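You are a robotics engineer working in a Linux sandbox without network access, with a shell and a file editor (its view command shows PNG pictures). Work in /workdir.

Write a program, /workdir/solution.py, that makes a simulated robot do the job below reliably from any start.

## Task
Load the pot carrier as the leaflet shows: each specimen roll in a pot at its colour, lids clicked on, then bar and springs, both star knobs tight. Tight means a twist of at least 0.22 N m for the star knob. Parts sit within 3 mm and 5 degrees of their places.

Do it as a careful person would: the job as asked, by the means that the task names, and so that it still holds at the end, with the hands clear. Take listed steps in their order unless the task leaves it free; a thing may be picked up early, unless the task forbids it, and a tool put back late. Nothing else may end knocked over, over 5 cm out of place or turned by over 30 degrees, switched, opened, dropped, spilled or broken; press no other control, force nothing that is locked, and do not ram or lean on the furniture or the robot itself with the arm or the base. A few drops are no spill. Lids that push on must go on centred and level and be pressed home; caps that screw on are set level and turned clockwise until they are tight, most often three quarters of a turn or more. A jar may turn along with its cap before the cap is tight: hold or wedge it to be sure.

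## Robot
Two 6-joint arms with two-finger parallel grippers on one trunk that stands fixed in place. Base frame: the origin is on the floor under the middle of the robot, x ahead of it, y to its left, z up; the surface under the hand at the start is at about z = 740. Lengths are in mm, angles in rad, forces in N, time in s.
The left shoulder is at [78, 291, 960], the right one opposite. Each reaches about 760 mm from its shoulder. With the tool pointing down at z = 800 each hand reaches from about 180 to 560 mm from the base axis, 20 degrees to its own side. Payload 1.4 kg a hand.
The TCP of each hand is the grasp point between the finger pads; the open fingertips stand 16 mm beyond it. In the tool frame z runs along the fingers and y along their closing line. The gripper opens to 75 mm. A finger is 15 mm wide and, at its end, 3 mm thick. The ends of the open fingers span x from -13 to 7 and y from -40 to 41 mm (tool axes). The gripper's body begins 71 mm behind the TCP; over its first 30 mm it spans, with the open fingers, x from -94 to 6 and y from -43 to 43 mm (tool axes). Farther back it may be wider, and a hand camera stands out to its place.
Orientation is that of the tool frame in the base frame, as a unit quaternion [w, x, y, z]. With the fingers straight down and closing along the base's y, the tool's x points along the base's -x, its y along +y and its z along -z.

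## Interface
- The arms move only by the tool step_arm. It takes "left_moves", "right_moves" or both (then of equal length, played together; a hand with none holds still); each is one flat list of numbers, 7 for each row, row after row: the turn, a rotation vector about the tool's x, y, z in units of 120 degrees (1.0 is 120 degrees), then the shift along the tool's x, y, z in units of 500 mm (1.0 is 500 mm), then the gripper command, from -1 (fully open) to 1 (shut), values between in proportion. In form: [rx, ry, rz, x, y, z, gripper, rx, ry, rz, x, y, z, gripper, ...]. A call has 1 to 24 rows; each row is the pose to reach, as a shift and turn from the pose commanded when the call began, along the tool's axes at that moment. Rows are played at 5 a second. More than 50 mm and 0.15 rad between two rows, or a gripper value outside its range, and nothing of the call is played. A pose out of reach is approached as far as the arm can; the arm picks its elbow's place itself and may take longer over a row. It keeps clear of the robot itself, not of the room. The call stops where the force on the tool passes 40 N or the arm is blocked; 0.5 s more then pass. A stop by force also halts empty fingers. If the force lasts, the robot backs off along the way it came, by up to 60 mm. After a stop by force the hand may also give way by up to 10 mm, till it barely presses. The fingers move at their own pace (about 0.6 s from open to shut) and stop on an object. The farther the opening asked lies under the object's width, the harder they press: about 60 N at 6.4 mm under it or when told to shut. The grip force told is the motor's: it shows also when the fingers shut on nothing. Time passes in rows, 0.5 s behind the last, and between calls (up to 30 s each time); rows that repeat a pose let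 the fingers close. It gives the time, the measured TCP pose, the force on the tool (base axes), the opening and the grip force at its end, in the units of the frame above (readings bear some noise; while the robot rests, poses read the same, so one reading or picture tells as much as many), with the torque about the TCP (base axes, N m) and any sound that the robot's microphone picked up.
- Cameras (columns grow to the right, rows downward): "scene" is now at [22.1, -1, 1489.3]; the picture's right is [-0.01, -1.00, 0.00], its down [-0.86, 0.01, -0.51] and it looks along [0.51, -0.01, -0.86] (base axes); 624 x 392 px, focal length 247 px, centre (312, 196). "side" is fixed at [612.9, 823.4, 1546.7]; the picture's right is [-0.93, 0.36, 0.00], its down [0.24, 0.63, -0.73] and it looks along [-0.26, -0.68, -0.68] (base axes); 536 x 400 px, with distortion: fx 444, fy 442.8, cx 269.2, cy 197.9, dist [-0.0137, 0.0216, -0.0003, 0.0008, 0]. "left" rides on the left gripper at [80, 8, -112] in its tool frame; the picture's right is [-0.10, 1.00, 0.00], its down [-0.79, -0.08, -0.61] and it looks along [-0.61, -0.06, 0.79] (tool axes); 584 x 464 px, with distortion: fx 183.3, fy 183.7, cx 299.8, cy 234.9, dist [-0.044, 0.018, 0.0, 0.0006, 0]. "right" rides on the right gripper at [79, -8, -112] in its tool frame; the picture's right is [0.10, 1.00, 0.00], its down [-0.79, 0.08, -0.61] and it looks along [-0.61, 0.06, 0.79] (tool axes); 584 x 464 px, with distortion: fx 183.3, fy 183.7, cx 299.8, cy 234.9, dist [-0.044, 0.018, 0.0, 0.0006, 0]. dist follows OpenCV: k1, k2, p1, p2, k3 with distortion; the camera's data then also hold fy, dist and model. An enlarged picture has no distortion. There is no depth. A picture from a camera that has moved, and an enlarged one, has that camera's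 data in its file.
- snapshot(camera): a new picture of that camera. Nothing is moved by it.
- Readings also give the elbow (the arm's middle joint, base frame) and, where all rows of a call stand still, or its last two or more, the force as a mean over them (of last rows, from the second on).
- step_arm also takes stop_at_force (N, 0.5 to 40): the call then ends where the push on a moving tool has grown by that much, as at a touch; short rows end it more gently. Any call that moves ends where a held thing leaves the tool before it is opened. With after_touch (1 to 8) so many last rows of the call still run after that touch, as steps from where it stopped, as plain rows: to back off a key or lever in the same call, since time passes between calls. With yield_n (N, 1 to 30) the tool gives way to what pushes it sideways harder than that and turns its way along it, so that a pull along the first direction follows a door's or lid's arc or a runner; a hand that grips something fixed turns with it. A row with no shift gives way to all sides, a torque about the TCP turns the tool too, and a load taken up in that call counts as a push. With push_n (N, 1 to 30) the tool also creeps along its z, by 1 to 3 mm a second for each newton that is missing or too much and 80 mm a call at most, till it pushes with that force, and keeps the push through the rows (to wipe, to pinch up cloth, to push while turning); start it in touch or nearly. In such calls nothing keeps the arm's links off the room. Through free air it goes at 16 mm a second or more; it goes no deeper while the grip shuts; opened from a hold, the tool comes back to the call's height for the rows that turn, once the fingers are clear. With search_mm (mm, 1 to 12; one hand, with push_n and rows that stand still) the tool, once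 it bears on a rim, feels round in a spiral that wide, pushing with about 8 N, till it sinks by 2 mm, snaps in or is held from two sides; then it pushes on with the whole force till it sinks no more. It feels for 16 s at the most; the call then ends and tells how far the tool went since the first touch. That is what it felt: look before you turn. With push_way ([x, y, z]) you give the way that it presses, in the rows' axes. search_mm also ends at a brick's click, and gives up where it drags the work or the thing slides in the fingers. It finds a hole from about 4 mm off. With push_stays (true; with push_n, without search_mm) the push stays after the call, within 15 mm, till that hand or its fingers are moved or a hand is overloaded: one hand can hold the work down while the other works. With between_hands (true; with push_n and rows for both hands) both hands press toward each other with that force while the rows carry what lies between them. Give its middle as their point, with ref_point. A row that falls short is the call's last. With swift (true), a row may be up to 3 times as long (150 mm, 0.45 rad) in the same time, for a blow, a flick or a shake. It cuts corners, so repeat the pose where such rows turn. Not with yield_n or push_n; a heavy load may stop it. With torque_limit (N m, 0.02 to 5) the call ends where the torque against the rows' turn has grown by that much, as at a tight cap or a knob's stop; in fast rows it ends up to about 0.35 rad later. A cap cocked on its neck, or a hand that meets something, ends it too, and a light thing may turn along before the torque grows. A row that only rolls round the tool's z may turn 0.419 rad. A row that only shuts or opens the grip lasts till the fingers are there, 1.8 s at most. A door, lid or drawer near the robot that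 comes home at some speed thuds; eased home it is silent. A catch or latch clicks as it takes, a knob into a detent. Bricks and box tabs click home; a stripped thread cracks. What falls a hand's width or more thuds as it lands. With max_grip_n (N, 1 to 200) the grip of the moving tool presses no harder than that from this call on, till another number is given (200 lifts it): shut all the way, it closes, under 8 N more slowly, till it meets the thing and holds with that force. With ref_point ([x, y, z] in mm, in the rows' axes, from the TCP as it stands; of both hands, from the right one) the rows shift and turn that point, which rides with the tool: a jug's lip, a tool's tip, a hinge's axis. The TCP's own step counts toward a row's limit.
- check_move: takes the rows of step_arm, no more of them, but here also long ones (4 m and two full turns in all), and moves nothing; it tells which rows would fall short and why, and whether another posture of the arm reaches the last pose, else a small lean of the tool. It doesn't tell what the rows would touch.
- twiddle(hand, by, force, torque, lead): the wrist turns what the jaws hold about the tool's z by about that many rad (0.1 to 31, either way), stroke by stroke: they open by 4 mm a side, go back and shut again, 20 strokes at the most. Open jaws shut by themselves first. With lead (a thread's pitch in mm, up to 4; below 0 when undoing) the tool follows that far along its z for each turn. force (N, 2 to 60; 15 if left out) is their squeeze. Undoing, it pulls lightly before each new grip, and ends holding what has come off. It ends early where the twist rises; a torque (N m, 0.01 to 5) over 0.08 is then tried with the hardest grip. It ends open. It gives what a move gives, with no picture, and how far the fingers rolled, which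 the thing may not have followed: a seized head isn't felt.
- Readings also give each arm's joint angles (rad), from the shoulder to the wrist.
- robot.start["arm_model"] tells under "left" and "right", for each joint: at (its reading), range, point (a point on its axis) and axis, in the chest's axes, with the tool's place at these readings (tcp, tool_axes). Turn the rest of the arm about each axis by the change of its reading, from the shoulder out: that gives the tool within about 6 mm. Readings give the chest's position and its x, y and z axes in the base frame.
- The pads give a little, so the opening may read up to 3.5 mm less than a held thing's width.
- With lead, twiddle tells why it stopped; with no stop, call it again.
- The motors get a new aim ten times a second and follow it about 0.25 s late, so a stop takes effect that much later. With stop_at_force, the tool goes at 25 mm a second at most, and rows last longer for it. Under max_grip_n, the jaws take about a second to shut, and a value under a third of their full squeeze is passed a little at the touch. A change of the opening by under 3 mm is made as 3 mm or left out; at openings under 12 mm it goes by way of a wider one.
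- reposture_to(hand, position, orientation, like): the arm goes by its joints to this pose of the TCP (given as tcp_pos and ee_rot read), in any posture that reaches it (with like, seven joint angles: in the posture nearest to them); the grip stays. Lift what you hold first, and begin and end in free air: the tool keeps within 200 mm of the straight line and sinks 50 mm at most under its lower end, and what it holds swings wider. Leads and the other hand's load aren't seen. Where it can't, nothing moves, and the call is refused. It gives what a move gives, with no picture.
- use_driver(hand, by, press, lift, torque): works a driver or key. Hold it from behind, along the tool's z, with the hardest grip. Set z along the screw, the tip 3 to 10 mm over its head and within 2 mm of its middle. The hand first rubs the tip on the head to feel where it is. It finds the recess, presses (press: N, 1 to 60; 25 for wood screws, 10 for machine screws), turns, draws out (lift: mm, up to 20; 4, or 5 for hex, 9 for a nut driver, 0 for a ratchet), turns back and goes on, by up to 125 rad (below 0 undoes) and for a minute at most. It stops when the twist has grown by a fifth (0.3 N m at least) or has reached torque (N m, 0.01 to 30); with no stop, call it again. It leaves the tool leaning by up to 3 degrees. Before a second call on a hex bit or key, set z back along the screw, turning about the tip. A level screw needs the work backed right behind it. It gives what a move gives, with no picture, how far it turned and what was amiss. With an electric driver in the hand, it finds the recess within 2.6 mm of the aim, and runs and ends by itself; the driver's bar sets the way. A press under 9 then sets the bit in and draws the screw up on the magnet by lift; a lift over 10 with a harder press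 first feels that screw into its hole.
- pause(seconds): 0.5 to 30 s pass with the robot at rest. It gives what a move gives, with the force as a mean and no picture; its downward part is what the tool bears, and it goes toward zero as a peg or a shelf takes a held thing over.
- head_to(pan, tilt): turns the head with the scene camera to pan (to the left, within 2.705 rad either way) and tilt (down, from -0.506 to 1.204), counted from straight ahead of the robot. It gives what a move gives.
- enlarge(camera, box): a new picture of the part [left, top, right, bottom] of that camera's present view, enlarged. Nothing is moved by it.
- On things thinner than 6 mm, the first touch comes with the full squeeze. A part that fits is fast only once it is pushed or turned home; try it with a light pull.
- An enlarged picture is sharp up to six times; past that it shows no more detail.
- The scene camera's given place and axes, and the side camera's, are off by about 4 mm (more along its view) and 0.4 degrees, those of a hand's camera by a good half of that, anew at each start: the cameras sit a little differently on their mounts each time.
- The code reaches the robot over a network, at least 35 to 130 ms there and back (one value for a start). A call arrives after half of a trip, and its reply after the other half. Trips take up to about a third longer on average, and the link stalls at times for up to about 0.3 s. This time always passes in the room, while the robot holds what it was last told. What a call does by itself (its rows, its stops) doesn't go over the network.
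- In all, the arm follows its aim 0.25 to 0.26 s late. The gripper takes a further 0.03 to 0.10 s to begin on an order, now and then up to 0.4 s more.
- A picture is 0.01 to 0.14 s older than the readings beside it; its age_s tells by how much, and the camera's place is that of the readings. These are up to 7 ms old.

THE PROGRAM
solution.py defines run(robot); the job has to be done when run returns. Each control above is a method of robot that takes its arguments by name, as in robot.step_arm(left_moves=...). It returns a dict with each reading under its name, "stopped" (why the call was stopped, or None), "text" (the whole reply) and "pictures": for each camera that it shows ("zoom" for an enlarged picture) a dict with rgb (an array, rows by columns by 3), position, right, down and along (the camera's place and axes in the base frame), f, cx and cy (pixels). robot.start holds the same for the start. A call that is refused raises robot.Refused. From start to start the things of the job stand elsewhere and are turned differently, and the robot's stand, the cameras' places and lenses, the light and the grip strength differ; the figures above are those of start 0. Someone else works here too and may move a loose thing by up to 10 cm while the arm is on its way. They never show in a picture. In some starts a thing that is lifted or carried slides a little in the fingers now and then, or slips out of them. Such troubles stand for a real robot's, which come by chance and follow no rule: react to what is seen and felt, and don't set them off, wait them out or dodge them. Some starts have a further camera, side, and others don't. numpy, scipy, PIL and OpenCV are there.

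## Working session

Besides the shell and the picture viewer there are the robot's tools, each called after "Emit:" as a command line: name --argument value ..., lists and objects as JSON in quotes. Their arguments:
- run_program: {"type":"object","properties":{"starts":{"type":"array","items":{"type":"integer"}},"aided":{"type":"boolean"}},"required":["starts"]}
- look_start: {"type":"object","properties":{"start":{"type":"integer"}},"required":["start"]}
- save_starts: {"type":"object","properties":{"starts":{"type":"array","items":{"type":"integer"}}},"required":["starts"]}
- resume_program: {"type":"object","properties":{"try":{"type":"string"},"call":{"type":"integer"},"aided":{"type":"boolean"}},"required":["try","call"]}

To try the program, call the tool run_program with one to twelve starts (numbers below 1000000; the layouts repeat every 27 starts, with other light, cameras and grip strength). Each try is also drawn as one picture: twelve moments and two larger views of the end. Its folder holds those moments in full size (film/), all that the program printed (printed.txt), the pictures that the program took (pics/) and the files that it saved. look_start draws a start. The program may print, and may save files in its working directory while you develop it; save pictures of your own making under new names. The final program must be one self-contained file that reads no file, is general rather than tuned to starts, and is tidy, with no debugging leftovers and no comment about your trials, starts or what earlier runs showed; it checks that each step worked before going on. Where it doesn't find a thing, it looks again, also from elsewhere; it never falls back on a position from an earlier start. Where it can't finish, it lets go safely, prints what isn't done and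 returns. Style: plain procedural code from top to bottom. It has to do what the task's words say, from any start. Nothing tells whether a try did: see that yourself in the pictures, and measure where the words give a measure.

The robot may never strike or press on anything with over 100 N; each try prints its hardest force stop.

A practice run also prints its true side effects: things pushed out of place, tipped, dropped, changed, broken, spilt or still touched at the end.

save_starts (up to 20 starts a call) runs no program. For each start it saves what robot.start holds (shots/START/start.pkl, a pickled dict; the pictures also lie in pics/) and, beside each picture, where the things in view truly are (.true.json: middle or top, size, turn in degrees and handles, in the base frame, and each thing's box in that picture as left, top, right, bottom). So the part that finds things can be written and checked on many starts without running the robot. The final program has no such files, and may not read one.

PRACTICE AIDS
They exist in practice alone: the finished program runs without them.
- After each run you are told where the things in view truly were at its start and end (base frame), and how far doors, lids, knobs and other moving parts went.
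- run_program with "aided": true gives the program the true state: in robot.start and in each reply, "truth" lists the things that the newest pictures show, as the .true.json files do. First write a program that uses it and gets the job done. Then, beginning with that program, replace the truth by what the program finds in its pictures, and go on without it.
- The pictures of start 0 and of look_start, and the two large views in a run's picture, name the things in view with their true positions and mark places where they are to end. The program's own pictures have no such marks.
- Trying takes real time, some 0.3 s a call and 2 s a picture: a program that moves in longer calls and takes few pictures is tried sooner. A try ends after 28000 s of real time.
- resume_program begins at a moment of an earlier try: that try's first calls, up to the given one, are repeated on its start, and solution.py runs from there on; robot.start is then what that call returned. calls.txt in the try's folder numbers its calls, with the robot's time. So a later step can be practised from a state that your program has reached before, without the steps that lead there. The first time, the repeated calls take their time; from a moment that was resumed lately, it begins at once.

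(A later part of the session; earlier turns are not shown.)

View /workdir/m.png

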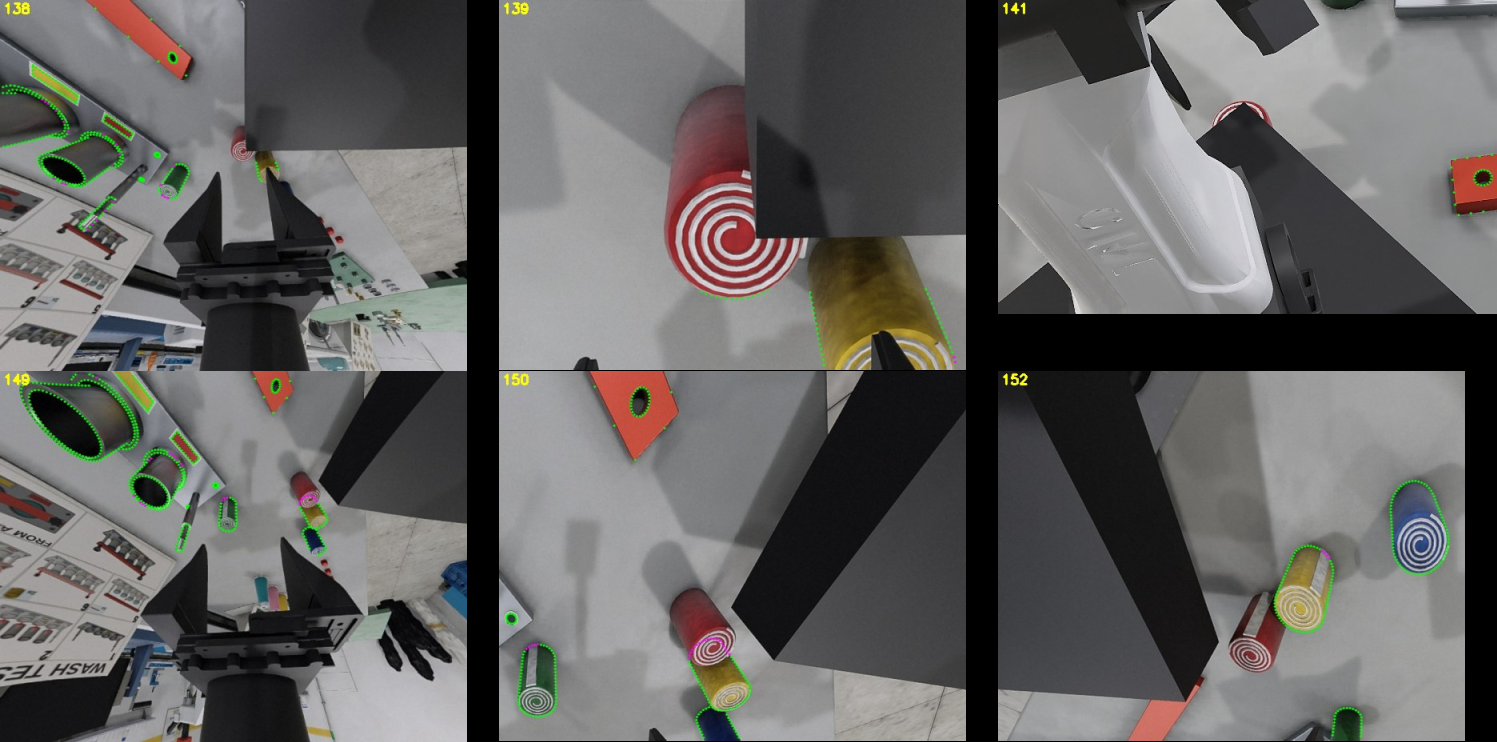

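```bash
cd /workdir && wc -l src/*.py && cat src/h_handle.py
```

```text
   160 src/a_geometry.py
   136 src/b_models.py
   459 src/c_estimate.py
   228 src/d_search.py
   408 src/e_plan.py
   237 src/f_motion.py
   206 src/g_survey.py
   282 src/h_handle.py
   308 src/i_job.py
  2424 total
# ----------------------------------------------------------------------------
# Taking a part, setting it down, pressing and turning it
# ----------------------------------------------------------------------------

ASIDE = np.vstack([np.zeros((2, 3)), circle(1.2, 0, count=6)[[0, 3, 1, 4, 2, 5]], circle(2.3, 0, count=8)[[0, 4, 2, 6, 1, 5, 3, 7]]])
SLIDING = np.array([0.3, 0.05, 0.8, 0, 0.015, 0])  # how a part may shift in the fingers
SLIPS = {  # how far (mm) it may slide at once, and by what angles (degrees) it may swing
    "pot": (18, (8, 16, 25, 35)), "roll": (18, (8, 16, 25)), "lid": (8, (8,)),
    "spring": (8, (8, 16)), "knob": (8, (8,)), "bar": (8, (2, 4, 7, 11)),
}
TIGHT = 0.5  # N m as read, which leaves more than the 0.22 asked for after the joints' friction


def look_at(hand, name, *places):
    """Look at a part, and at further places, from a hand; returns the pictures, and how well the part shows in them."""
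    radius, height = SIZE[things[name]["kind"]]
    ends = [apply(where(name), [0, 0, z]) for z in (0, height)]
    views, support = look(hand, [*ends, *places], 120 if name == "bar" else radius + 16)
    return views, support[name]


def look_from_head_at(name):
    return look_from_head([middle_of(name)], 190 if name == "bar" else 80)[1][name]


def expect(hand, name):
    """Look at a part, and break off if it has got away; a loose one has to be in sight of the hand or the head."""
    support = look_at(hand, name)[1]
    if name in loose() and support[0] < 0.25:
        support = look_from_head_at(name)
    if name in loose() and not (shows(support) and support[0] > 0.2):
        lose(name)
    require(name in things and shows(support), f"the {name} is not where it was")


def check_side(hand, name):
    """Break off if a lid lies the other way up than believed; its hollow side shows a dark wall inside the far rim."""
    view = picture(hand, box_around(picture(hand), [middle_of(name)], 45))
    camera = camera_frame(view)[0]
    top = on_bench(middle_of(name), np.arctan2(*(middle_of(name) - camera[:3, 3])[1::-1])) @ shift(z=middle_of(name)[2] + 8 - TABLE)
    arcs = np.array([circle(radius, 0)[np.arange(-7, 8)] for radius in (19.5, 21, 24, 25)])
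    light = 1 - sample_at(channel(view, "dark"), to_pixels(view, apply(inverse(camera) @ top, arcs)))
    ratio = np.median(light[:2].sum(0) / light[2:].sum(0))
    if DEBUG: log('   side', round(ratio, 2))
    if (ratio < 0.68) != (tilt_of(name) > 90):
        put(name, None, where(name) @ pose(turn(0, np.pi), SIZE["lid"][1] * UP), ON_TABLE)
        raise RuntimeError(f"the {name} lies the other way up")


def come_over(hand, name, tool_for, opening):
    """Bring the hand above a pose and then to it, looking at the part each time."""
    use(hand)
    arms[hand]["asked"] = opening
    lowest = apply(tool_for(), hand_points(hand, opening))[:, 2].min()
    travel(hand, lifted(hand, tool_for(), max(TABLE + 100 - lowest, 25)))
    if name in loose():
        unsettle(name, 2)
    expect(hand, name)
    watch_bench()
    slide(hand, tool_for(), 12)
    expect(hand, name)


def take_hold(hand, name):
    """Note that a part now rides in a hand: midway between the pads, and square to them."""
    tool, kind = where(hand), things[name]["kind"]
    across = tool[:3, 1]
    along = unit(np.cross(across, where(name)[:3, 2]))
    axes = np.array([along, across, np.cross(along, across)]).T
    pads = apply(tool, [0, 0, PAD])
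    frame = pose(axes, pads + axes @ (axes.T @ (where(name)[:3, 3] - pads) * [1, 0, 1]))
    if not is_raised(name):
        things[name]["home"] = at_rest(kind, frame)
    put(name, hand, inverse(tool) @ frame, [0.6, 0.7 if kind == "knob" else 0.25, 0.6, 0.006, 0.015, 0.008 * (kind == "bar")])
    arms[hand]["load"] = GRIP[kind][3]


def open_hand(hand, opening):
    """Stop bearing and pushing, then open."""
    arms[hand]["load"] = 0.0
    drive(hand, [arms[hand]["goal"]], free=False)
    set_grip(hand, opening)


def let_go(hand, name, parent, frame, sigmas):
    """Open the hand and draw it back, and note where the part is left; fingers that have lost it may be inside it, and open less."""
    open_hand(hand, GRIP[things[name]["kind"]][1] if holds(hand, name) else arms[hand]["opening"] + 10)
    put(name, parent, inverse(where(parent)) @ frame, sigmas)
    slide(hand, where(hand) @ shift(z=-BACK_OFF))


def pick(hand, name, tool_for):
    """Take a part off the bench; the hold counts as failed until the part has got where it is to go."""
    kind = things[name]["kind"]
    failed_holds.setdefault(name, []).append(tool_for())
    come_over(hand, name, lambda: tool_for() @ shift(z=-BACK_OFF), GRIP[kind][1])
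    if kind == "lid" and lies_flat(name):
        check_side(hand, name)
    settle(hand, tool_for() @ shift(z=-(16 if kind == "bar" else BACK_OFF)), 0.7 if kind == "bar" else 2.0)
    slide(hand, tool_for(), free=False)
    require(miss(hand, tool_for()) < 7, f"the fingers did not get round the {name}")
    look_at(hand, name)
    if kind != "bar":
        settle(hand, tool_for(), 1.0)
    set_grip(hand, 0, max_grip_n=GRIP[kind][2])
    require(holds(hand, name), f"the fingers missed the {name}")
    take_hold(hand, name)
    slide(hand, shift(z=14) @ where(hand), 4)
    require(holds(hand, name), f"the {name} slipped out of the hand")
    if DEBUG: sabotage(hand, name)


def carrying(hand, name, frame):
    """The tool pose that puts the held part at a pose."""
    return frame @ inverse(where(name)) @ where(hand)


def yaw_prices(hand, name, place, rise):
    """Yaws at which a held round part could be stood at a place, and their prices."""
    offsets = np.radians(np.arange(-108, 109, 6))
    yaws = bearing(hand, place) + offsets
    tools = [carrying(hand, name, pose(turn(2, yaw), place + 2 * UP)) for yaw in yaws]
    prices = grip_prices(hand, relief(), tools, GRIP[things[name]["kind"]][1], rise - 2) + 0.25 * offsets**2
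    if DEBUG: log('   yaw', round(np.degrees(offsets[prices.argmin()])), round(prices.min(), 2))
    require(np.isfinite(prices.min()), f"the {name} cannot be set down as it is held")
    return yaws, prices


def plan_return(hand, name):
    """A pose on the bench to leave a held part in: where it was taken, or elsewhere if it lies too differently in the fingers now."""
    kind, maps, frames = things[name]["kind"], relief(), [things[name]["home"]]
    if kind != "bar":
        frames += [resting(kind, place, bearing(hand, place) + yaw, tilt) for place in stopovers(maps, kind, [hand])
                   for yaw in np.radians(range(0, 360, 30)) for tilt in (0, 90)]
    prices = grip_prices(hand, maps, [carrying(hand, name, frame) for frame in frames], GRIP[kind][1], 12)
    prices[1:] += [2 + 6 * (frame[2, 2] < 0.9) + np.linalg.norm(frame[:2, 3] - where(name)[:2, 3]) / 200 for frame in frames[1:]]
    return frames[prices.argmin()]


def slips(hand, name):
    """The moves, in its own frame, by which a held part may have slid along its axis and swung about the pads."""
    pads = shift(*apply(inverse(where(name)) @ where(hand), [0, 0, PAD]) * [1, 0, 1])
    farthest, swings = SLIPS[things[name]["kind"]]
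    return [pads @ pose(turn(1, swing)) @ inverse(pads) @ shift(z=-length)
            for swing in np.radians([0, *swings, *np.negative(swings)]) for length in np.arange(-3.5, farthest, 3.5)]


def look_at_held(hand, name, place):
    """See how a part lies in the fingers, and the place where it is to go; of the long bar, the head sees the ends."""
    for _ in range(3):
        if not holds(hand, name):
            return
        loosen(name, SLIDING / 2)
        views, support = look_at(hand, name, place)
        if name == "bar":
            views, supports = zip(*[look_from_head([apply(where("carrier"), [0.6 * x, -20, 110])], 110) for x in POST_X])
            support = np.min([support[name] for support in supports], 0)
        if DEBUG: log('   in hand', np.round(support, 2), value(name)[:3], np.degrees(value(name)[3:]))
        if support[1] > 0.8 or not refit(views, name, slips(hand, name), [1.0, 0.1, 1.5, 0.003, 0.02 if name == "bar" else 0.05, 0]):
            return


def line_up(hand, name, frame_for, height):
    """Hold a part at this height over its place, judged by looking at both."""
    tool_for = lambda: carrying(hand, name, shift(z=height) @ frame_for())
    for _ in range(3):
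        if np.linalg.norm(vector_of(where(hand)[:3, :3].T @ tool_for()[:3, :3])) > 0.12:
            price = grip_prices(hand, relief(), [carrying(hand, name, frame_for())], GRIP[things[name]["kind"]][1], height)[0]
            require(price < 6, f"the {name} has swung too far in the fingers")
        settle(hand, tool_for())
        look_at_held(hand, name, apply(frame_for(), [0, 0, height]))
        if miss(hand, tool_for()) < 1.5:
            break


def bring_over(hand, name, frame_for, height):
    """Carry a held part to this height over its place."""
    carry(hand, lifted(hand, carrying(hand, name, shift(z=height) @ frame_for()), 16))
    loosen(name, SLIDING)
    look_at_held(hand, name, apply(frame_for(), [0, 0, height]))
    require(holds(hand, name), f"the {name} slipped out of the hand")


def height_over(name, frame):
    """How far a part is above a pose; of the bar, its higher end."""
    ends = block(POST_X if name == "bar" else [0], [0], [0])
    return np.max(apply(where(name), ends)[:, 2] - apply(frame, ends)[:, 2])


def insert(hand, name, frame_for, rim, push=1.5):
    """Bring a held part over its place and lower it past a rim of this height; where it catches, try a little aside."""
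    bring_over(hand, name, frame_for, rim + 4)
    for number, aside in enumerate(ASIDE):
        if number % 4 == 0 or number == 1:
            line_up(hand, name, frame_for, rim + 4)
        tool = shift(*aside) @ carrying(hand, name, frame_for())
        settle(hand, shift(z=rim + 4) @ tool, 0.6)
        if not holds(hand, name):
            return  # it has slipped out right over its place; a look will tell whether it went in
        slide(hand, shift(z=rim - 8) @ tool, 3, free=False)
        if DEBUG: log('   peck', number, rim, (where(name) - frame_for())[:3, 3])
        if height_over(name, frame_for()) < rim - 2.5:
            slide(hand, tool, 4, free=False)
            drive(hand, [arms[hand]["goal"]], free=False, push=push)
            if DEBUG: log('   down', (where(name) - frame_for())[:3, 3])
            down = height_over(name, frame_for()) < (2.5 if rim < 10 else 4)
            if down and name == "bar":  # with one end on top of a post it swings in the fingers, which they do not feel
                look_at_held(hand, name, frame_for()[:3, 3])
                down = height_over(name, frame_for()) < 7
            if (down and np.linalg.norm((where(name) - frame_for())[:2, 3]) < 6) or not holds(hand, name):
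                return
        slide(hand, shift(z=rim + 4) @ tool, 4, free=False)
    raise RuntimeError(f"the {name} does not go in")


def set_down(hand, name, frame):
    """Put a held part down on the bench in a pose."""
    bring_over(hand, name, lambda: frame, 6)
    settle(hand, carrying(hand, name, shift(z=6) @ frame), 1.5)
    require(holds(hand, name), f"the {name} slipped out of the hand")
    slide(hand, carrying(hand, name, shift(z=-1) @ frame), 3, free=False)
    drive(hand, [arms[hand]["goal"]], free=False, push=1)
    let_go(hand, name, None, at_rest(things[name]["kind"], where(name)), np.zeros(6))
    unsettle(name, 2)
    expect(hand, name)


def press_home(hand, snaps):
    """Push down harder and harder, unless the hand slides off; returns whether more than this number of snaps have been heard."""
    push, start = 0, where(hand)
    while push < 33 and link["snaps"] == snaps and np.linalg.norm((where(hand) - start)[:2, 3]) < 6.5:
        push += 3
        if drive(hand, [arms[hand]["goal"]], free=False, push=push)["stopped"]:
            push = 0
            break
        if DEBUG: log('   push', push, link['reply'][hand + '_wrist_force'], (forward(hand, arms[hand]['q']) - forward(hand, arms[hand]['goal']))[:3, 3])
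    for lighter in range(push - 8, -8, -8):
        drive(hand, [arms[hand]["goal"]], free=False, push=max(lighter, 0))
    return link["snaps"] > snaps


def touch(hand, name, tool):
    """Put the shut fingertips on a part, at a pose given for where the part is now believed to be."""
    offset = tool[:3, 3] - where(name)[:3, 3]
    tool_for = lambda height: pose(tool[:3, :3], where(name)[:3, 3] + offset + height * UP)
    come_over(hand, name, lambda: tool_for(12), 0)
    settle(hand, tool_for(5), 1.2)
    slide(hand, tool_for(-1), 3, free=False)
    drive(hand, [arms[hand]["goal"]], free=False, push=2)


def lift_off(hand):
    """Stop pushing and raise the hand a little."""
    drive(hand, [arms[hand]["goal"]], free=False)
    slide(hand, shift(z=25) @ where(hand))


def drag(name, hand, tool, way):
    """Draw a lid over the bench with the fingertips."""
    failed_holds.setdefault(name, []).append(tool)
    touch(hand, name, tool)
    start = where(hand)
    slide(hand, shift(*way) @ start, 5, free=False, push=2)
    if DEBUG: log('   dragged', (where(hand) - start)[:3, 3], 'tip', apply(start, [0, 0, 16]) - where(name)[:3, 3])
    put(name, None, shift(*0.95 * (where(hand) - start)[:2, 3]) @ where(name), ON_TABLE * 10)
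    lift_off(hand)
    expect(hand, name)
    if DEBUG: log('   lid off by', value(name)[:2])
    failed_holds[name].pop()


def turn_clockwise(hand, tool_at, yaw, last):
    """Turn a gripped knob from one yaw to another, in short steps once it resists; returns whether it is tight."""
    step, twists = 0.12, [0, 0]
    while yaw > last and min(twists[-2:]) < TIGHT:
        yaws = np.linspace(yaw, max(yaw - step, last), int(np.ceil(step / 0.125)) + 1)[1:]
        reply = follow(hand, [tool_at(stage) for stage in yaws], free=False, push=1.5)
        require(not reply["stopped"], "the hand was stopped while turning a knob")
        yaw, twists = yaws[-1], [*twists, reply[hand + "_moment"][2]]
        step = 0.3 if twists[-1] < 0.17 else 0.07 if twists[-1] < TIGHT else 0.01
    if DEBUG: log('   twists', np.array(twists[2:]), arms[hand]['opening'], exerted(hand))
    return min(twists[-2:]) >= TIGHT
```

```bash
cd /workdir && cat src/e_plan.py
```

```text
# ----------------------------------------------------------------------------
# Planning: which hand takes a part how, and by which way it travels
# ----------------------------------------------------------------------------

MARGINS = (2, 4.5, 8, 14)  # clearances (mm) that are told apart
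CROWDING = (np.inf, 3.0, 1.0, 0.3, 12.0)  # price of coming nearer than each; the last is for touching clutter
PAD = 10.0  # parts are held this far beyond the TCP
BACK_OFF = 42.0  # the open hand comes and goes by this much along its fingers
GRIP = {  # height of the pads on the part, opening of the hand, squeeze (N), mass (kg)
    "pot": (62.0, 60.0, 45, 0.16), "roll": (55.0, 46.0, 15, 0.005), "lid": (10.5, 67.0, 30, 0.02),
    "spring": (13.5, 32.0, 15, 0.008), "knob": (18.5, 50.0, 50, 0.015), "bar": (10.0, 40.0, 60, 0.38),
}
OUTWARD, ANY_LEAN = range(0, 80, 5), range(-50, 80, 5)  # degrees by which the fingers may lean away from the robot
FINGERTIP = block((-7, 6), (-3, 3), [16.5])
WRIST_MOTOR = np.vstack([circle(33, x, count=12)[:, ::-1] for x in (40, 60, 80, 98)])  # in the frame of the link that bears it
KEEP_OUT = ((-200, -436, 0), (166, 436, 132))  # the robot's own platform, and the space under it

failed_holds = {}  # per part: the tool poses with which handling it went wrong


def note_clutter(heights):
    """Keep a map of foreign things for each margin; what has not been seen may hide something as high as a pot."""
    room["posts"] = apply(where("carrier"), block(POST_X, [0], [POST_TOP]))
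    fine = cv2.resize(np.nan_to_num(heights, nan=SIZE["pot"][1]).astype(np.uint8), None, fx=CELL, fy=CELL, interpolation=cv2.INTER_NEAREST)
    room["clutter"] = np.array([np.zeros_like(fine)] + [cv2.dilate(fine, np.ones((2 * int(margin) + 5,) * 2, np.uint8))
                                                        for margin in MARGINS[1:]] + [cv2.dilate(fine, np.ones((5, 5), np.uint8))])


def relief(*without, with_pots=False):
    """Height maps (1 mm cells) of all that stands on the bench, one for each margin; with_pots counts the rings as filled."""
    maps = room["clutter"].copy()
    solids = [(shift(z=TABLE), KEEP_OUT)]
    solids += [(where("carrier"), (x, 0, SIZE["lid"][0], PLATE_TOP, BAR_SEAT)) for x in RING_X if with_pots]
    solids += [(where(name), solid) for name in things if name not in without and things[name]["parent"] not in SIDE
               for solid in things[name]["solids"]]
    for layer, margin in zip(maps, MARGINS):
        drawn = np.zeros_like(layer)
        for corners in sorted((apply(frame, corners_of(solid, margin)) for frame, solid in solids), key=lambda c: c[:, 2].max()):
            hull = cv2.convexHull((8 * (corners[:, :2] - BENCH[0, 0]))[:, ::-1].round().astype(np.int32))
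            cv2.fillConvexPoly(drawn, hull, int(np.clip(round(corners[:, 2].max() - TABLE), 0, 255)), shift=3)
        np.maximum(layer, drawn, out=layer)
    return maps


def skin(low, high, spacing):
    """Points on the faces of a box."""
    points = block(*[np.linspace(a, b, int(np.ceil((b - a) / spacing)) + 1) for a, b in zip(low, high)])
    return points[np.any(np.isclose(points, low) | np.isclose(points, high), 1)]


def hand_points(hand, opening):
    """Points on the fingers, and on the body, wrist and camera of a hand, in its tool frame."""
    finger = []
    for z in (16, 11, 6, 0, -7, -14, -22, -30, -38, -46, -52, -62):
        low, high, thick = (np.interp(-z, -FINGER[:, 0], FINGER[:, column]) for column in (1, 2, 3))
        ring = skin((low, 0, z - 1), (high, thick, z + 1), 7 if z > -25 else 11)
        finger.append(ring[np.isclose(ring[:, 2], z + 1) & (np.isclose(ring[:, 0], low) | np.isclose(ring[:, 0], high)
                                                            | np.isclose(ring[:, 1], 0) | np.isclose(ring[:, 1], thick))] - UP)
    finger = np.vstack(finger) + [0, opening / 2, 0]
    lens = np.array([89, 9 * SIDE[hand], -127])
    wrist = np.vstack([circle(radius, z, -44, count=14) for radius, z in
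                       ((33, -100), (33, -120), (48, -140), (50, -166), (45, -195), (45, -222), (45, -250))])
    stalk = np.vstack([skin(place - 9, place + 9, 18) for place in np.linspace([-5, 0, -135], lens, 6)])
    body = np.vstack([skin((-96, -45, -88), (8, 45, -60), 14), skin(lens - 17, lens + 17, 9), stalk, wrist])
    return np.vstack([finger, finger * [1, -1, 1], body])


def held_points(hand):
    """Points on whatever a hand holds, in its tool frame; a tall part counts as longer, for it may slide down."""
    points = [np.zeros((0, 3))]
    for name, thing in things.items():
        if thing["parent"] == hand and thing["kind"] in SIZE:
            radius, height = SIZE[thing["kind"]]
            foot = -8 if height > 30 else 0
            rings = [(r, z) for r in np.arange(radius, 0, -7) for z in (foot, height)] + [(radius, z) for z in np.arange(foot + 10, height, 10)]
            surface = (skin(*thing["solids"][0], 7) if thing["kind"] == "bar"
                       else np.vstack([circle(r, z, count=int(r) + 1) for r, z in rings]))
            points.append(apply(inverse(where(hand)) @ where(name), surface))
    return np.vstack(points)


def cells_under(maps, points):
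    """Where these points lie in a flattened height map."""
    rows, columns = (np.clip(points[..., axis] - BENCH[0, 0, axis] + 0.5, 0, maps.shape[axis + 1] - 1).astype(np.int32) for axis in (0, 1))
    return rows * maps.shape[2] + columns


def crowding(maps, tools, points):
    """For each tool pose, the price of how near these points on the tool come to other things."""
    tools, price = np.asarray(tools, np.float32), np.zeros(len(tools))
    placed = points.astype(np.float32) @ tools[:, :3, :3].transpose(0, 2, 1) + tools[:, None, :3, 3]
    cells = cells_under(maps, placed)
    for layer, charge in zip(maps, CROWDING):
        hit = np.any(layer.ravel()[cells] > np.minimum(placed[..., 2] - TABLE, 255), 1)
        price[hit] = np.maximum(price[hit], charge)
    return price


def wrist_frames(hand, tools):
    """For these tool poses, the frames of the link before the hand: x along the axis of the joint between them, z up the link."""
    wrist, along = tools[..., :3, :] @ [-44, 0, -166, 1], tools[..., :3, 2]
    across = np.cross(UP, unit((wrist - shoulder(hand)) * [1, 1, 0]))
    axis = unit(np.cross(along, across))
    return np.stack([axis, across, np.cross(axis, across), wrist], -1)


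def arm_crowding(hand, maps, tools, points):
    """The price of how near points on a tool, or the motor that stands out from its wrist, come to other things."""
    return np.maximum(crowding(maps, tools, points), crowding(maps, wrist_frames(hand, tools), WRIST_MOTOR))


def elbow_room(hand, tools):
    """How much nearer (mm) the hand may come to the arm's own shoulder in these poses, and the wrist to the thin posts."""
    places = tools[..., :2, :] @ [[0, 89], [0, 0], [0, -127], [1, 1]] - shoulder(hand)[:2, None]
    spare = np.min(np.linalg.norm(places, axis=-2) - (148, 108))
    if "posts" in room and np.min(tools[..., 2, :] @ [-44, 0, -166, 1]) < TABLE + POST_TOP + 100:
        (axis, across, up, wrist), along = np.moveaxis(wrist_frames(hand, tools), -1, 0), tools[..., :3, 2]
        forearm = [74 * up + length * np.cross(UP, across) for length in (0, 35, 70)]
        spine = wrist + np.array([50 * along, 25 * along, 70 * axis, 35 * axis, 0 * up, 37 * up, *forearm])
        gaps = np.maximum(spine[..., None, :] - room["posts"], [-np.inf, -np.inf, 0])
        spare = min(spare, np.linalg.norm(gaps, axis=-1).min() - 38)
    return spare


def strain(hand, tool):
    """Price of a tool pose for the arm: it rises towards the joint stops, the stretched arm and the shoulder."""
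    q = joints_for(hand, tool)
    spare = -1 if q is None else joint_room(q - value((hand, "offset")))
    if spare < 0.04 or q[2] < STRAIGHT + 0.16 or elbow_room(hand, tool) < 10:
        return np.inf
    return 4 * max(0.3 - spare, 0) + 4 * max(STRAIGHT + 0.65 - q[2], 0) + 30 * max(STRAIGHT + LEAST_BEND - q[2], 0)


def pinch(point, yaw, lean, cant=0.0):
    """The tool pose that has this point between its pads."""
    return hand_pose(point, yaw, lean, cant) @ shift(z=-PAD)


def grip_prices(hand, maps, tools, opening, rise):
    """Price of coming to each of these poses along the fingers and of leaving it upwards (or the reverse)."""
    ways = np.array([[tool, tool @ shift(z=-BACK_OFF / 3), tool @ shift(z=-BACK_OFF / 1.5), tool @ shift(z=-BACK_OFF),
                      shift(z=rise / 2) @ tool, shift(z=rise) @ tool] for tool in tools])
    price = np.array([strain(hand, way[0]) for way in ways], float)
    for index in np.flatnonzero(np.isfinite(price)):
        price[index] = max(price[index], strain(hand, ways[index, 3]), strain(hand, ways[index, 5]))
    points = hand_points(hand, opening)
    for stage in range(ways.shape[1]):
        alive = np.flatnonzero(np.isfinite(price))
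        if len(alive):
            price[alive] += arm_crowding(hand, maps, ways[alive, stage], points) * (0.5 if stage == 0 else 0.15)
    return price


def grip_pose(kind, frame, yaw, lean):
    """The tool pose for holding a round part: the fingers close square to its axis, and their tips stay off the bench."""
    if abs(frame[2, 2]) < 0.95:
        yaw += wrap(2 * (np.arctan2(frame[1, 2], frame[0, 2]) - yaw)) / 2
    far = max(lean - 0.96, 0) if kind == "pot" and frame[2, 2] > 0.95 else 0  # by the rim, to keep the camera off the bench
    tool = pinch(apply(frame, [0, 0, GRIP[kind][0] + 40 * far]), yaw, lean) @ shift(z=-10 * far)
    return shift(z=max(TABLE + 2.5 - apply(tool, FINGERTIP)[:, 2].min(), 0)) @ tool


def grips_at(maps, kind, frame, rise, hands=tuple(SIDE), leans=OUTWARD):
    """The ways to hold a round part in a pose: per hand and angle of the part in it, the least price, its yaw and its lean."""
    options, axis = {}, frame[:3, 2]
    for hand in hands:
        ahead = bearing(hand, frame[:3, 3])
        yaws = ahead + np.radians(np.arange(-108, 109, 12)) if abs(axis[2]) > 0.95 else np.arctan2(axis[1], axis[0]) + np.array([0, np.pi])
        for lean in np.radians(leans):
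            prices = grip_prices(hand, maps, [grip_pose(kind, frame, yaw, lean) for yaw in yaws], GRIP[kind][1], rise)
            for yaw, price in zip(yaws, prices + 0.25 * wrap(yaws - ahead) ** 2 + 0.8 * lean**2):
                tilt = np.arctan2(axis @ turn(2, yaw)[:, 0], axis[2]) if axis[2] < 0.95 else 0
                key = hand, 5 * round(np.degrees(wrap(lean + tilt)) / 5)
                if price < options.get(key, (np.inf,))[0]:
                    options[key] = price, yaw, lean
    return options


def mistrust(name, tool):
    """Extra price of a tool pose that is turned much like one that has failed with this part."""
    return 1.5 * sum(np.trace(tool[:3, :3].T @ other[:3, :3]) > 2.975 for other in failed_holds.get(name, []))


def ways_to_take(name, maps, leans):
    """The ways to hold a round part where it lies; those that have failed before are dearer."""
    kind = things[name]["kind"]
    return {key: (price + mistrust(name, grip_pose(kind, where(name), yaw, lean)), yaw, lean)
            for key, (price, yaw, lean) in grips_at(maps, kind, where(name), 12, leans=leans).items()}


def cheapest(options):
    return min(options.values(), default=(np.inf,))[0]


def best_carry(taking, leaving):
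    """The cheapest (price, hand, yaw and lean for taking, yaw and the part's tilt for leaving) that suits both ends."""
    both = [(price + leaving[hand, angle][0], hand, (yaw, lean), (leaving[hand, angle][1], angle - np.degrees(leaving[hand, angle][2])))
            for (hand, angle), (price, yaw, lean) in taking.items() if (hand, angle) in leaving]
    return min(both, default=(np.inf, None, None, None))


def stopovers(maps, kind, hands):
    """A few places among the parts, handy for these hands, with room to set down one more."""
    space = 4 * cv2.distanceTransform((maps[1:].max(0)[::4, ::4] == 0).astype(np.uint8), cv2.DIST_L2, 5)
    places, chosen = apply(where("carrier"), block(range(-390, 391, 30), range(-180, 61, 30), [0])), []
    free = sample_at(space, (places[:, 1::-1] - BENCH[0, 0, ::-1]) / 4)
    awkward = [sum((distance_from(hand, place) - 400) ** 2 for hand in hands) ** 0.5 for place in places] - 3 * np.minimum(free, 70)
    for index in np.argsort(awkward):
        if free[index] > SIZE[kind][0] + 16 and all(np.linalg.norm(places[index] - other) > 55 for other in chosen):
            chosen.append(places[index])
    return chosen[:6]


def plan_carry(name, goal, rise):
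    """How to take a round part towards its goal: price, hand, yaw and lean, and a pose to set it down in on the way (or None)."""
    kind, maps, fallen = things[name]["kind"], relief(name), tilt_of(name) > 18
    leans = ANY_LEAN if fallen else OUTWARD
    taking = ways_to_take(name, maps, leans)
    blindness = 35 if kind == "lid" else 12  # at a great lean the camera sees little of the goal, and a lid only edge on
    leaving = {key: (price + blindness * max(lean - 0.65, 0), yaw, lean)
               for key, (price, yaw, lean) in grips_at(maps, kind, pose(position=goal), rise).items()}
    plans = [(*best_carry(taking, leaving)[:3], None)]
    if taking and leaving and plans[0][0] > cheapest(taking) + cheapest(leaving) + 3.5:
        hands = {min(taking, key=taking.get)[0], min(leaving, key=leaving.get)[0]}
        for place in stopovers(maps, kind, hands):
            standing = grips_at(maps, kind, resting(kind, place), 12, hands, leans)
            stops = [(standing, best_carry(standing, leaving)[0])]
            for yaw in bearing(min(hands), place) + np.radians(range(0, 360, 90) if fallen else []):
                lying = grips_at(maps, kind, resting(kind, place, yaw, 90), 12, hands, leans)
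                stops.append((lying, min(best_carry(lying, leaving)[0], best_carry(lying, standing)[0] + stops[0][1] + 2) + 2))
            for options, onward in stops:
                price, hand, take, leave = best_carry(taking, options)
                plans.append((price + onward + 2, hand, take, leave and resting(kind, place, *leave)))
    return min(plans, key=lambda plan: plan[0])


def lifted(hand, tool, rise, back=0.0):
    """Joint angles for a tool pose raised, and drawn in towards the shoulder by at least this much, to stay in reach."""
    inward = unit((shoulder(hand) - tool[:3, 3])[:2])
    for distance in np.arange(back, 260, 10):
        moved = shift(*(distance * inward), rise) @ tool
        if strain(hand, moved) < 2:
            return joints_for(hand, moved)
    return None


def between(first, second, step):
    """Joint angles on the straight way from first to second, about step mm apart at the hand."""
    count = int(np.ceil(np.linalg.norm((second - first) * [520, 480, 400, 280, 250, 200]) / step)) + 1
    return np.linspace(first, second, count + 1)[1:]


def plan_way(hand, start, goal, opening):
    """The corners, in joint angles, of a low way between two poses that keeps the hand and its load clear."""
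    maps, points = relief(), np.vstack([hand_points(hand, opening), held_points(hand)])
    ends = [tool_pose(hand, q) for q in (start, goal)]
    best = np.inf, None
    least = min(end[2, 3] for end in ends)
    if not arms[hand]["load"]:  # an empty hand passes over any part, wherever that may have got to
        least = max(least, TABLE + 95 - min((points @ end[2, :3]).min() for end in ends))
    for swung, back, level in itertools.product((None, 0, 1), (0, 70, 140), np.arange(least, max(least + 1, 1140), 18)):
        corners = [q if level <= end[2, 3] and not back else lifted(hand, end, max(level - end[2, 3], 0), back)
                   for q, end in zip((start, goal), ends)]
        if any(corner is None for corner in corners):
            continue
        swing = [] if swung is None else [np.r_[corners[1 - swung][0], corners[swung][1:]]]  # in the posture of one end
        corners = [start, corners[0], *swing, corners[1], goal]
        price = level / 2000 + back / 500 + 0.25 * len(swing)
        for number in (*range(1, len(corners) - 1), 0):
            if price < best[0]:
                way = np.array([tool_pose(hand, q) for q in between(corners[number], corners[number + 1], 9)])
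                from_ends = np.min([np.linalg.norm(way[:, :3, 3] - end[:3, 3], axis=1) for end in ends], 0)
                charge = np.minimum(arm_crowding(hand, maps, way, points), 100) * np.clip(from_ends / 30, 0.02, 1)
                price += charge.max() * (4 if 0 < number < len(corners) - 2 else 1) + 50 * (elbow_room(hand, way) < 0)
        best = min(best, (price, corners), key=lambda way: way[0])
    return best


def plan_low_way(hand, goal):
    """Tool poses that carry a load round other things rather than over them, so that it has not far to fall; or None."""
    start, maps = where(hand), relief()
    points, ends = np.vstack([hand_points(hand, arms[hand]["opening"]), held_points(hand)]), np.array([start[:2, 3], goal[:2, 3]])
    first, last = (turn(2, -bearing(hand, end[:3, 3])) @ end[:3, :3] for end in (start, goal))
    twist, tools = vector_of(first.T @ last), []
    places = np.vstack([ends, block(*[np.arange(low - 150, high + 150, 10) for low, high in np.sort(ends, 0).T])])
    for place in places:
        distances = np.linalg.norm(place - ends, axis=1) + 1e-6
        tool = pose(turn(2, bearing(hand, place)) @ first @ rotation_of(twist * distances[0] / distances.sum()), [*place, 0])
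        placed, layer = apply(tool, points), maps[np.searchsorted((10, 20, 35), distances.min())]
        tools.append(shift(z=TABLE + np.max(np.maximum(layer.ravel()[cells_under(maps, placed)], 14) - placed[:, 2])) @ tool)
    levels, depth = np.array(tools)[:, 2, 3], (places - where("carrier")[:2, 3]) @ where("carrier")[:2, 1]
    prices = 1 + (levels - levels.min()) / 10 + 8 * (depth < BENCH_FRONT + 15) + [strain(hand, tool) for tool in tools]
    pairs = KDTree(places).query_pairs(23, output_type="ndarray")
    costs = (np.linalg.norm(places[pairs[:, 0]] - places[pairs[:, 1]], axis=1) + 0.1) * prices[pairs].mean(1)
    totals, onward = dijkstra(csr_matrix((costs, pairs.T), shape=(len(places),) * 2), False, 1, True)
    if not np.isfinite(totals[0]):
        return None
    nodes = [0]
    while nodes[-1] != 1:
        nodes.append(onward[nodes[-1]])
    run = np.r_[0, np.cumsum(np.linalg.norm(np.diff(places[nodes], axis=0), axis=1))]
    needed = np.maximum(levels[nodes], np.r_[start[2, 3], np.zeros(len(nodes) - 2), goal[2, 3]])
    eased = np.max(needed - 1.5 * np.maximum(np.abs(run[:, None] - run) - 24, 0), 1)
    corners = [start, *[shift(z=level - levels[node]) @ tools[node] for node, level in zip(nodes, eased)], goal]
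    way = [tool for pair in zip(corners, corners[1:]) for tool in poses_between(*pair, 12, 0.08)]
    return [*way, goal] if all(np.isfinite(strain(hand, tool)) for tool in way[1:]) else None


def touch_options(maps, point, hands=tuple(SIDE), swings=(0,)):
    """Prices, hands and tool poses for putting the shut fingertips on a point from above."""
    options = []
    for hand in hands:
        tools = []
        for swing, tilt, roll in np.radians(block(swings, range(0, 71, 5), range(-135, 136, 45))):
            rotation = turn(2, bearing(hand, point) + swing) @ turn(1, -tilt) @ POINT_DOWN @ turn(2, roll)
            share = np.exp(-2 * (FINGERTIP - FINGERTIP.mean(0)) @ rotation[2])
            tools.append(pose(rotation, point - rotation @ (share @ FINGERTIP / share.sum())))
        prices = grip_prices(hand, maps, [shift(z=3) @ tool for tool in tools], 0, 20)
        options += [(price, hand, tool) for price, tool in zip(prices, tools) if np.isfinite(price)]
    return options


def drag_ways(maps, hand, start):
    """The best few shifts of a lid over the bench, priced by what is in the way and by how easily it is taken at the end."""
    inward, ways = np.r_[unit((shoulder(hand) - start)[:2]), 0], []
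    for angle, length in itertools.product(np.radians(range(-120, 121, 20)), (40, 70, 100, 130, 170)):
        way = length * turn(2, angle) @ inward
        price = crowding(maps, [shift(*(start + share * way)) for share in np.linspace(0.2, 1, 9)], circle(SIZE["lid"][0], 1)).max()
        if np.isfinite(price):
            price += cheapest(grips_at(maps, "lid", on_bench(start + way), 12, [hand], range(10, 41, 5)))
            ways.append((price + 0.3 * abs(angle) + length / 200, way))
    return sorted(ways, key=lambda entry: entry[0])[:5]


def plan_drag(name, limit):
    """How to draw a lid to where it can be taken: the hand, its pose on the lid, and the shift; None if no way is under a price.

    The flat of a finger holds best, and best of all when it is hooked over the lid's trailing edge. A hand that has to lie
    too low for the whole way draws the lid over a part of it, and can take it more steeply from there."""
    maps, start = relief(name), on_bench(middle_of(name))[:3, 3]
    hand, best = nearer_hand(start), (limit, None)
    ways, fingers = drag_ways(relief(name, with_pots=True), hand, start), hand_points(hand, 0)
    for (way_price, way), (behind, charge) in itertools.product(ways, ((35, 0), (18, 1.0), (4, 1.6))):
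        point = start - behind * unit(way) + SIZE["lid"][1] * UP
        for price, _, tool in touch_options(maps, point, [hand], range(-60, 61, 15)) if way_price + charge < best[0] else []:
            price += way_price + charge + 2 * abs(tool[2, 0]) + 0.7 * (1 + unit(tool[:2, 2]) @ unit(way[:2])) + mistrust(name, tool)
            whole = np.array(poses_between(shift(z=-3) @ tool, shift(*(way - 3 * UP)) @ tool, 10))
            for moving, extra in ((whole, 0), (whole[:4], 3.5), (whole[:3], 4), (whole[:2], 5)):
                if price + extra < best[0] and elbow_room(hand, moving) >= 10:
                    extra += crowding(maps, moving, fingers).max() + max(strain(hand, stage) for stage in moving[len(moving) // 3:])
                    best = min(best, (price + extra, (hand, tool, way * len(moving) / len(whole))), key=lambda plan: plan[0])
    if DEBUG: log('   drag plan', round(best[0], 2), best[1] and (best[1][2], 'behind', round((start - apply(best[1][1], [0, 0, 16])) @ unit(best[1][2])), 'tilt', np.degrees(np.arccos(-best[1][1][2, 2])).round(), np.degrees(joints_for(hand, best[1][1])).round()))
    return best[1]


def bar_grip(flip, lean):
    """The tool pose for taking the lying bar; its far finger keeps to the middle of the gap before the carrier."""
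    frame = where("bar")
    frame = frame if frame[:3, 0] @ where("carrier")[:3, 0] > 0 else frame @ pose(turn(2, np.pi))
    gap = solid_distance(things["carrier"]["solids"][-1], apply(inverse(where("carrier")), frame[:3, 3])) - SIZE["bar"][0]
    aside = max(GRIP["bar"][1] / 2 - SIZE["bar"][0] - max(gap - 3, 3) / 2, 0)
    return frame @ pinch([0, -aside, GRIP["bar"][0]], flip, lean)


def over_posts(height, cant, flip):
    """A pose of the bar on the posts' line, its top rolled towards the robot."""
    return where("carrier") @ shift(z=height) @ pose(turn(0, cant) @ turn(2, flip))


def plan_bar():
    """The hand, the way round and the lean by which the bar gets over the posts with the least cant."""
    lying, bare, best = relief("bar"), relief("bar"), (np.inf, None)
    for layer, margin in zip(lying, MARGINS):
        layer[layer <= PLATE_TOP + margin + 1] = 0
    cants = np.radians(np.arange(0, 16))
    for hand, flip, lean in itertools.product(SIDE, (0, np.pi), np.radians(np.arange(-28, 45, 4))):
        grip = pinch(GRIP["bar"][0] * UP, 0, lean)
        taking = grip_prices(hand, lying, [bar_grip(flip, lean)], GRIP["bar"][1], 12)[0]
        leaving = grip_prices(hand, bare, [over_posts(BAR_SEAT, cant, flip) @ grip for cant in cants], GRIP["bar"][1], POST_TOP + 4 - BAR_SEAT)
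        price = taking + leaving + 30 * cants + 2 * lean**2 + mistrust("bar", bar_grip(flip, lean))
        best = min(best, (price.min(), (hand, flip, lean, cants[price.argmin()])), key=lambda plan: plan[0])
    if DEBUG: log('bar plan', round(best[0], 2), best[1] and (best[1][0], np.degrees(best[1][1:])))
    require(best[1], "the bar is out of reach")
    return best[1]


def easy_run(prices, limit):
    """The first and the last index of the run of prices under a limit that holds the lowest."""
    first = last = prices.argmin()
    while first > 0 and prices[first - 1] < limit:
        first -= 1
    while last < len(prices) - 1 and prices[last + 1] < limit:
        last += 1
    return first, last


def plan_strokes(name):
    """The hand and the lean that can turn a knob on its post farthest, and the least and the greatest yaw."""
    maps, point, plans = relief(name), where(name)[:3, 3] + GRIP["knob"][0] * UP, []
    for hand, lean in itertools.product(SIDE, np.radians(np.arange(0, 66, 5))):
        yaws = bearing(hand, point) + np.radians(np.arange(-108, 109, 9))
        prices = grip_prices(hand, maps, [pinch(point, yaw, lean) for yaw in yaws], GRIP["knob"][1], 8)
        if np.isfinite(prices.min()):
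            first, last = easy_run(prices, max(prices.min() + 0.7, 1.2))
            plans.append((prices.min() + lean - (yaws[last] - yaws[first]), hand, lean, yaws[first], yaws[last]))
    require(plans, f"the {name} is out of reach")
    if DEBUG: log('stroke plan', round(min(plans)[0], 2), min(plans)[1], np.degrees(min(plans)[2:]))
    return min(plans)[1:]
```

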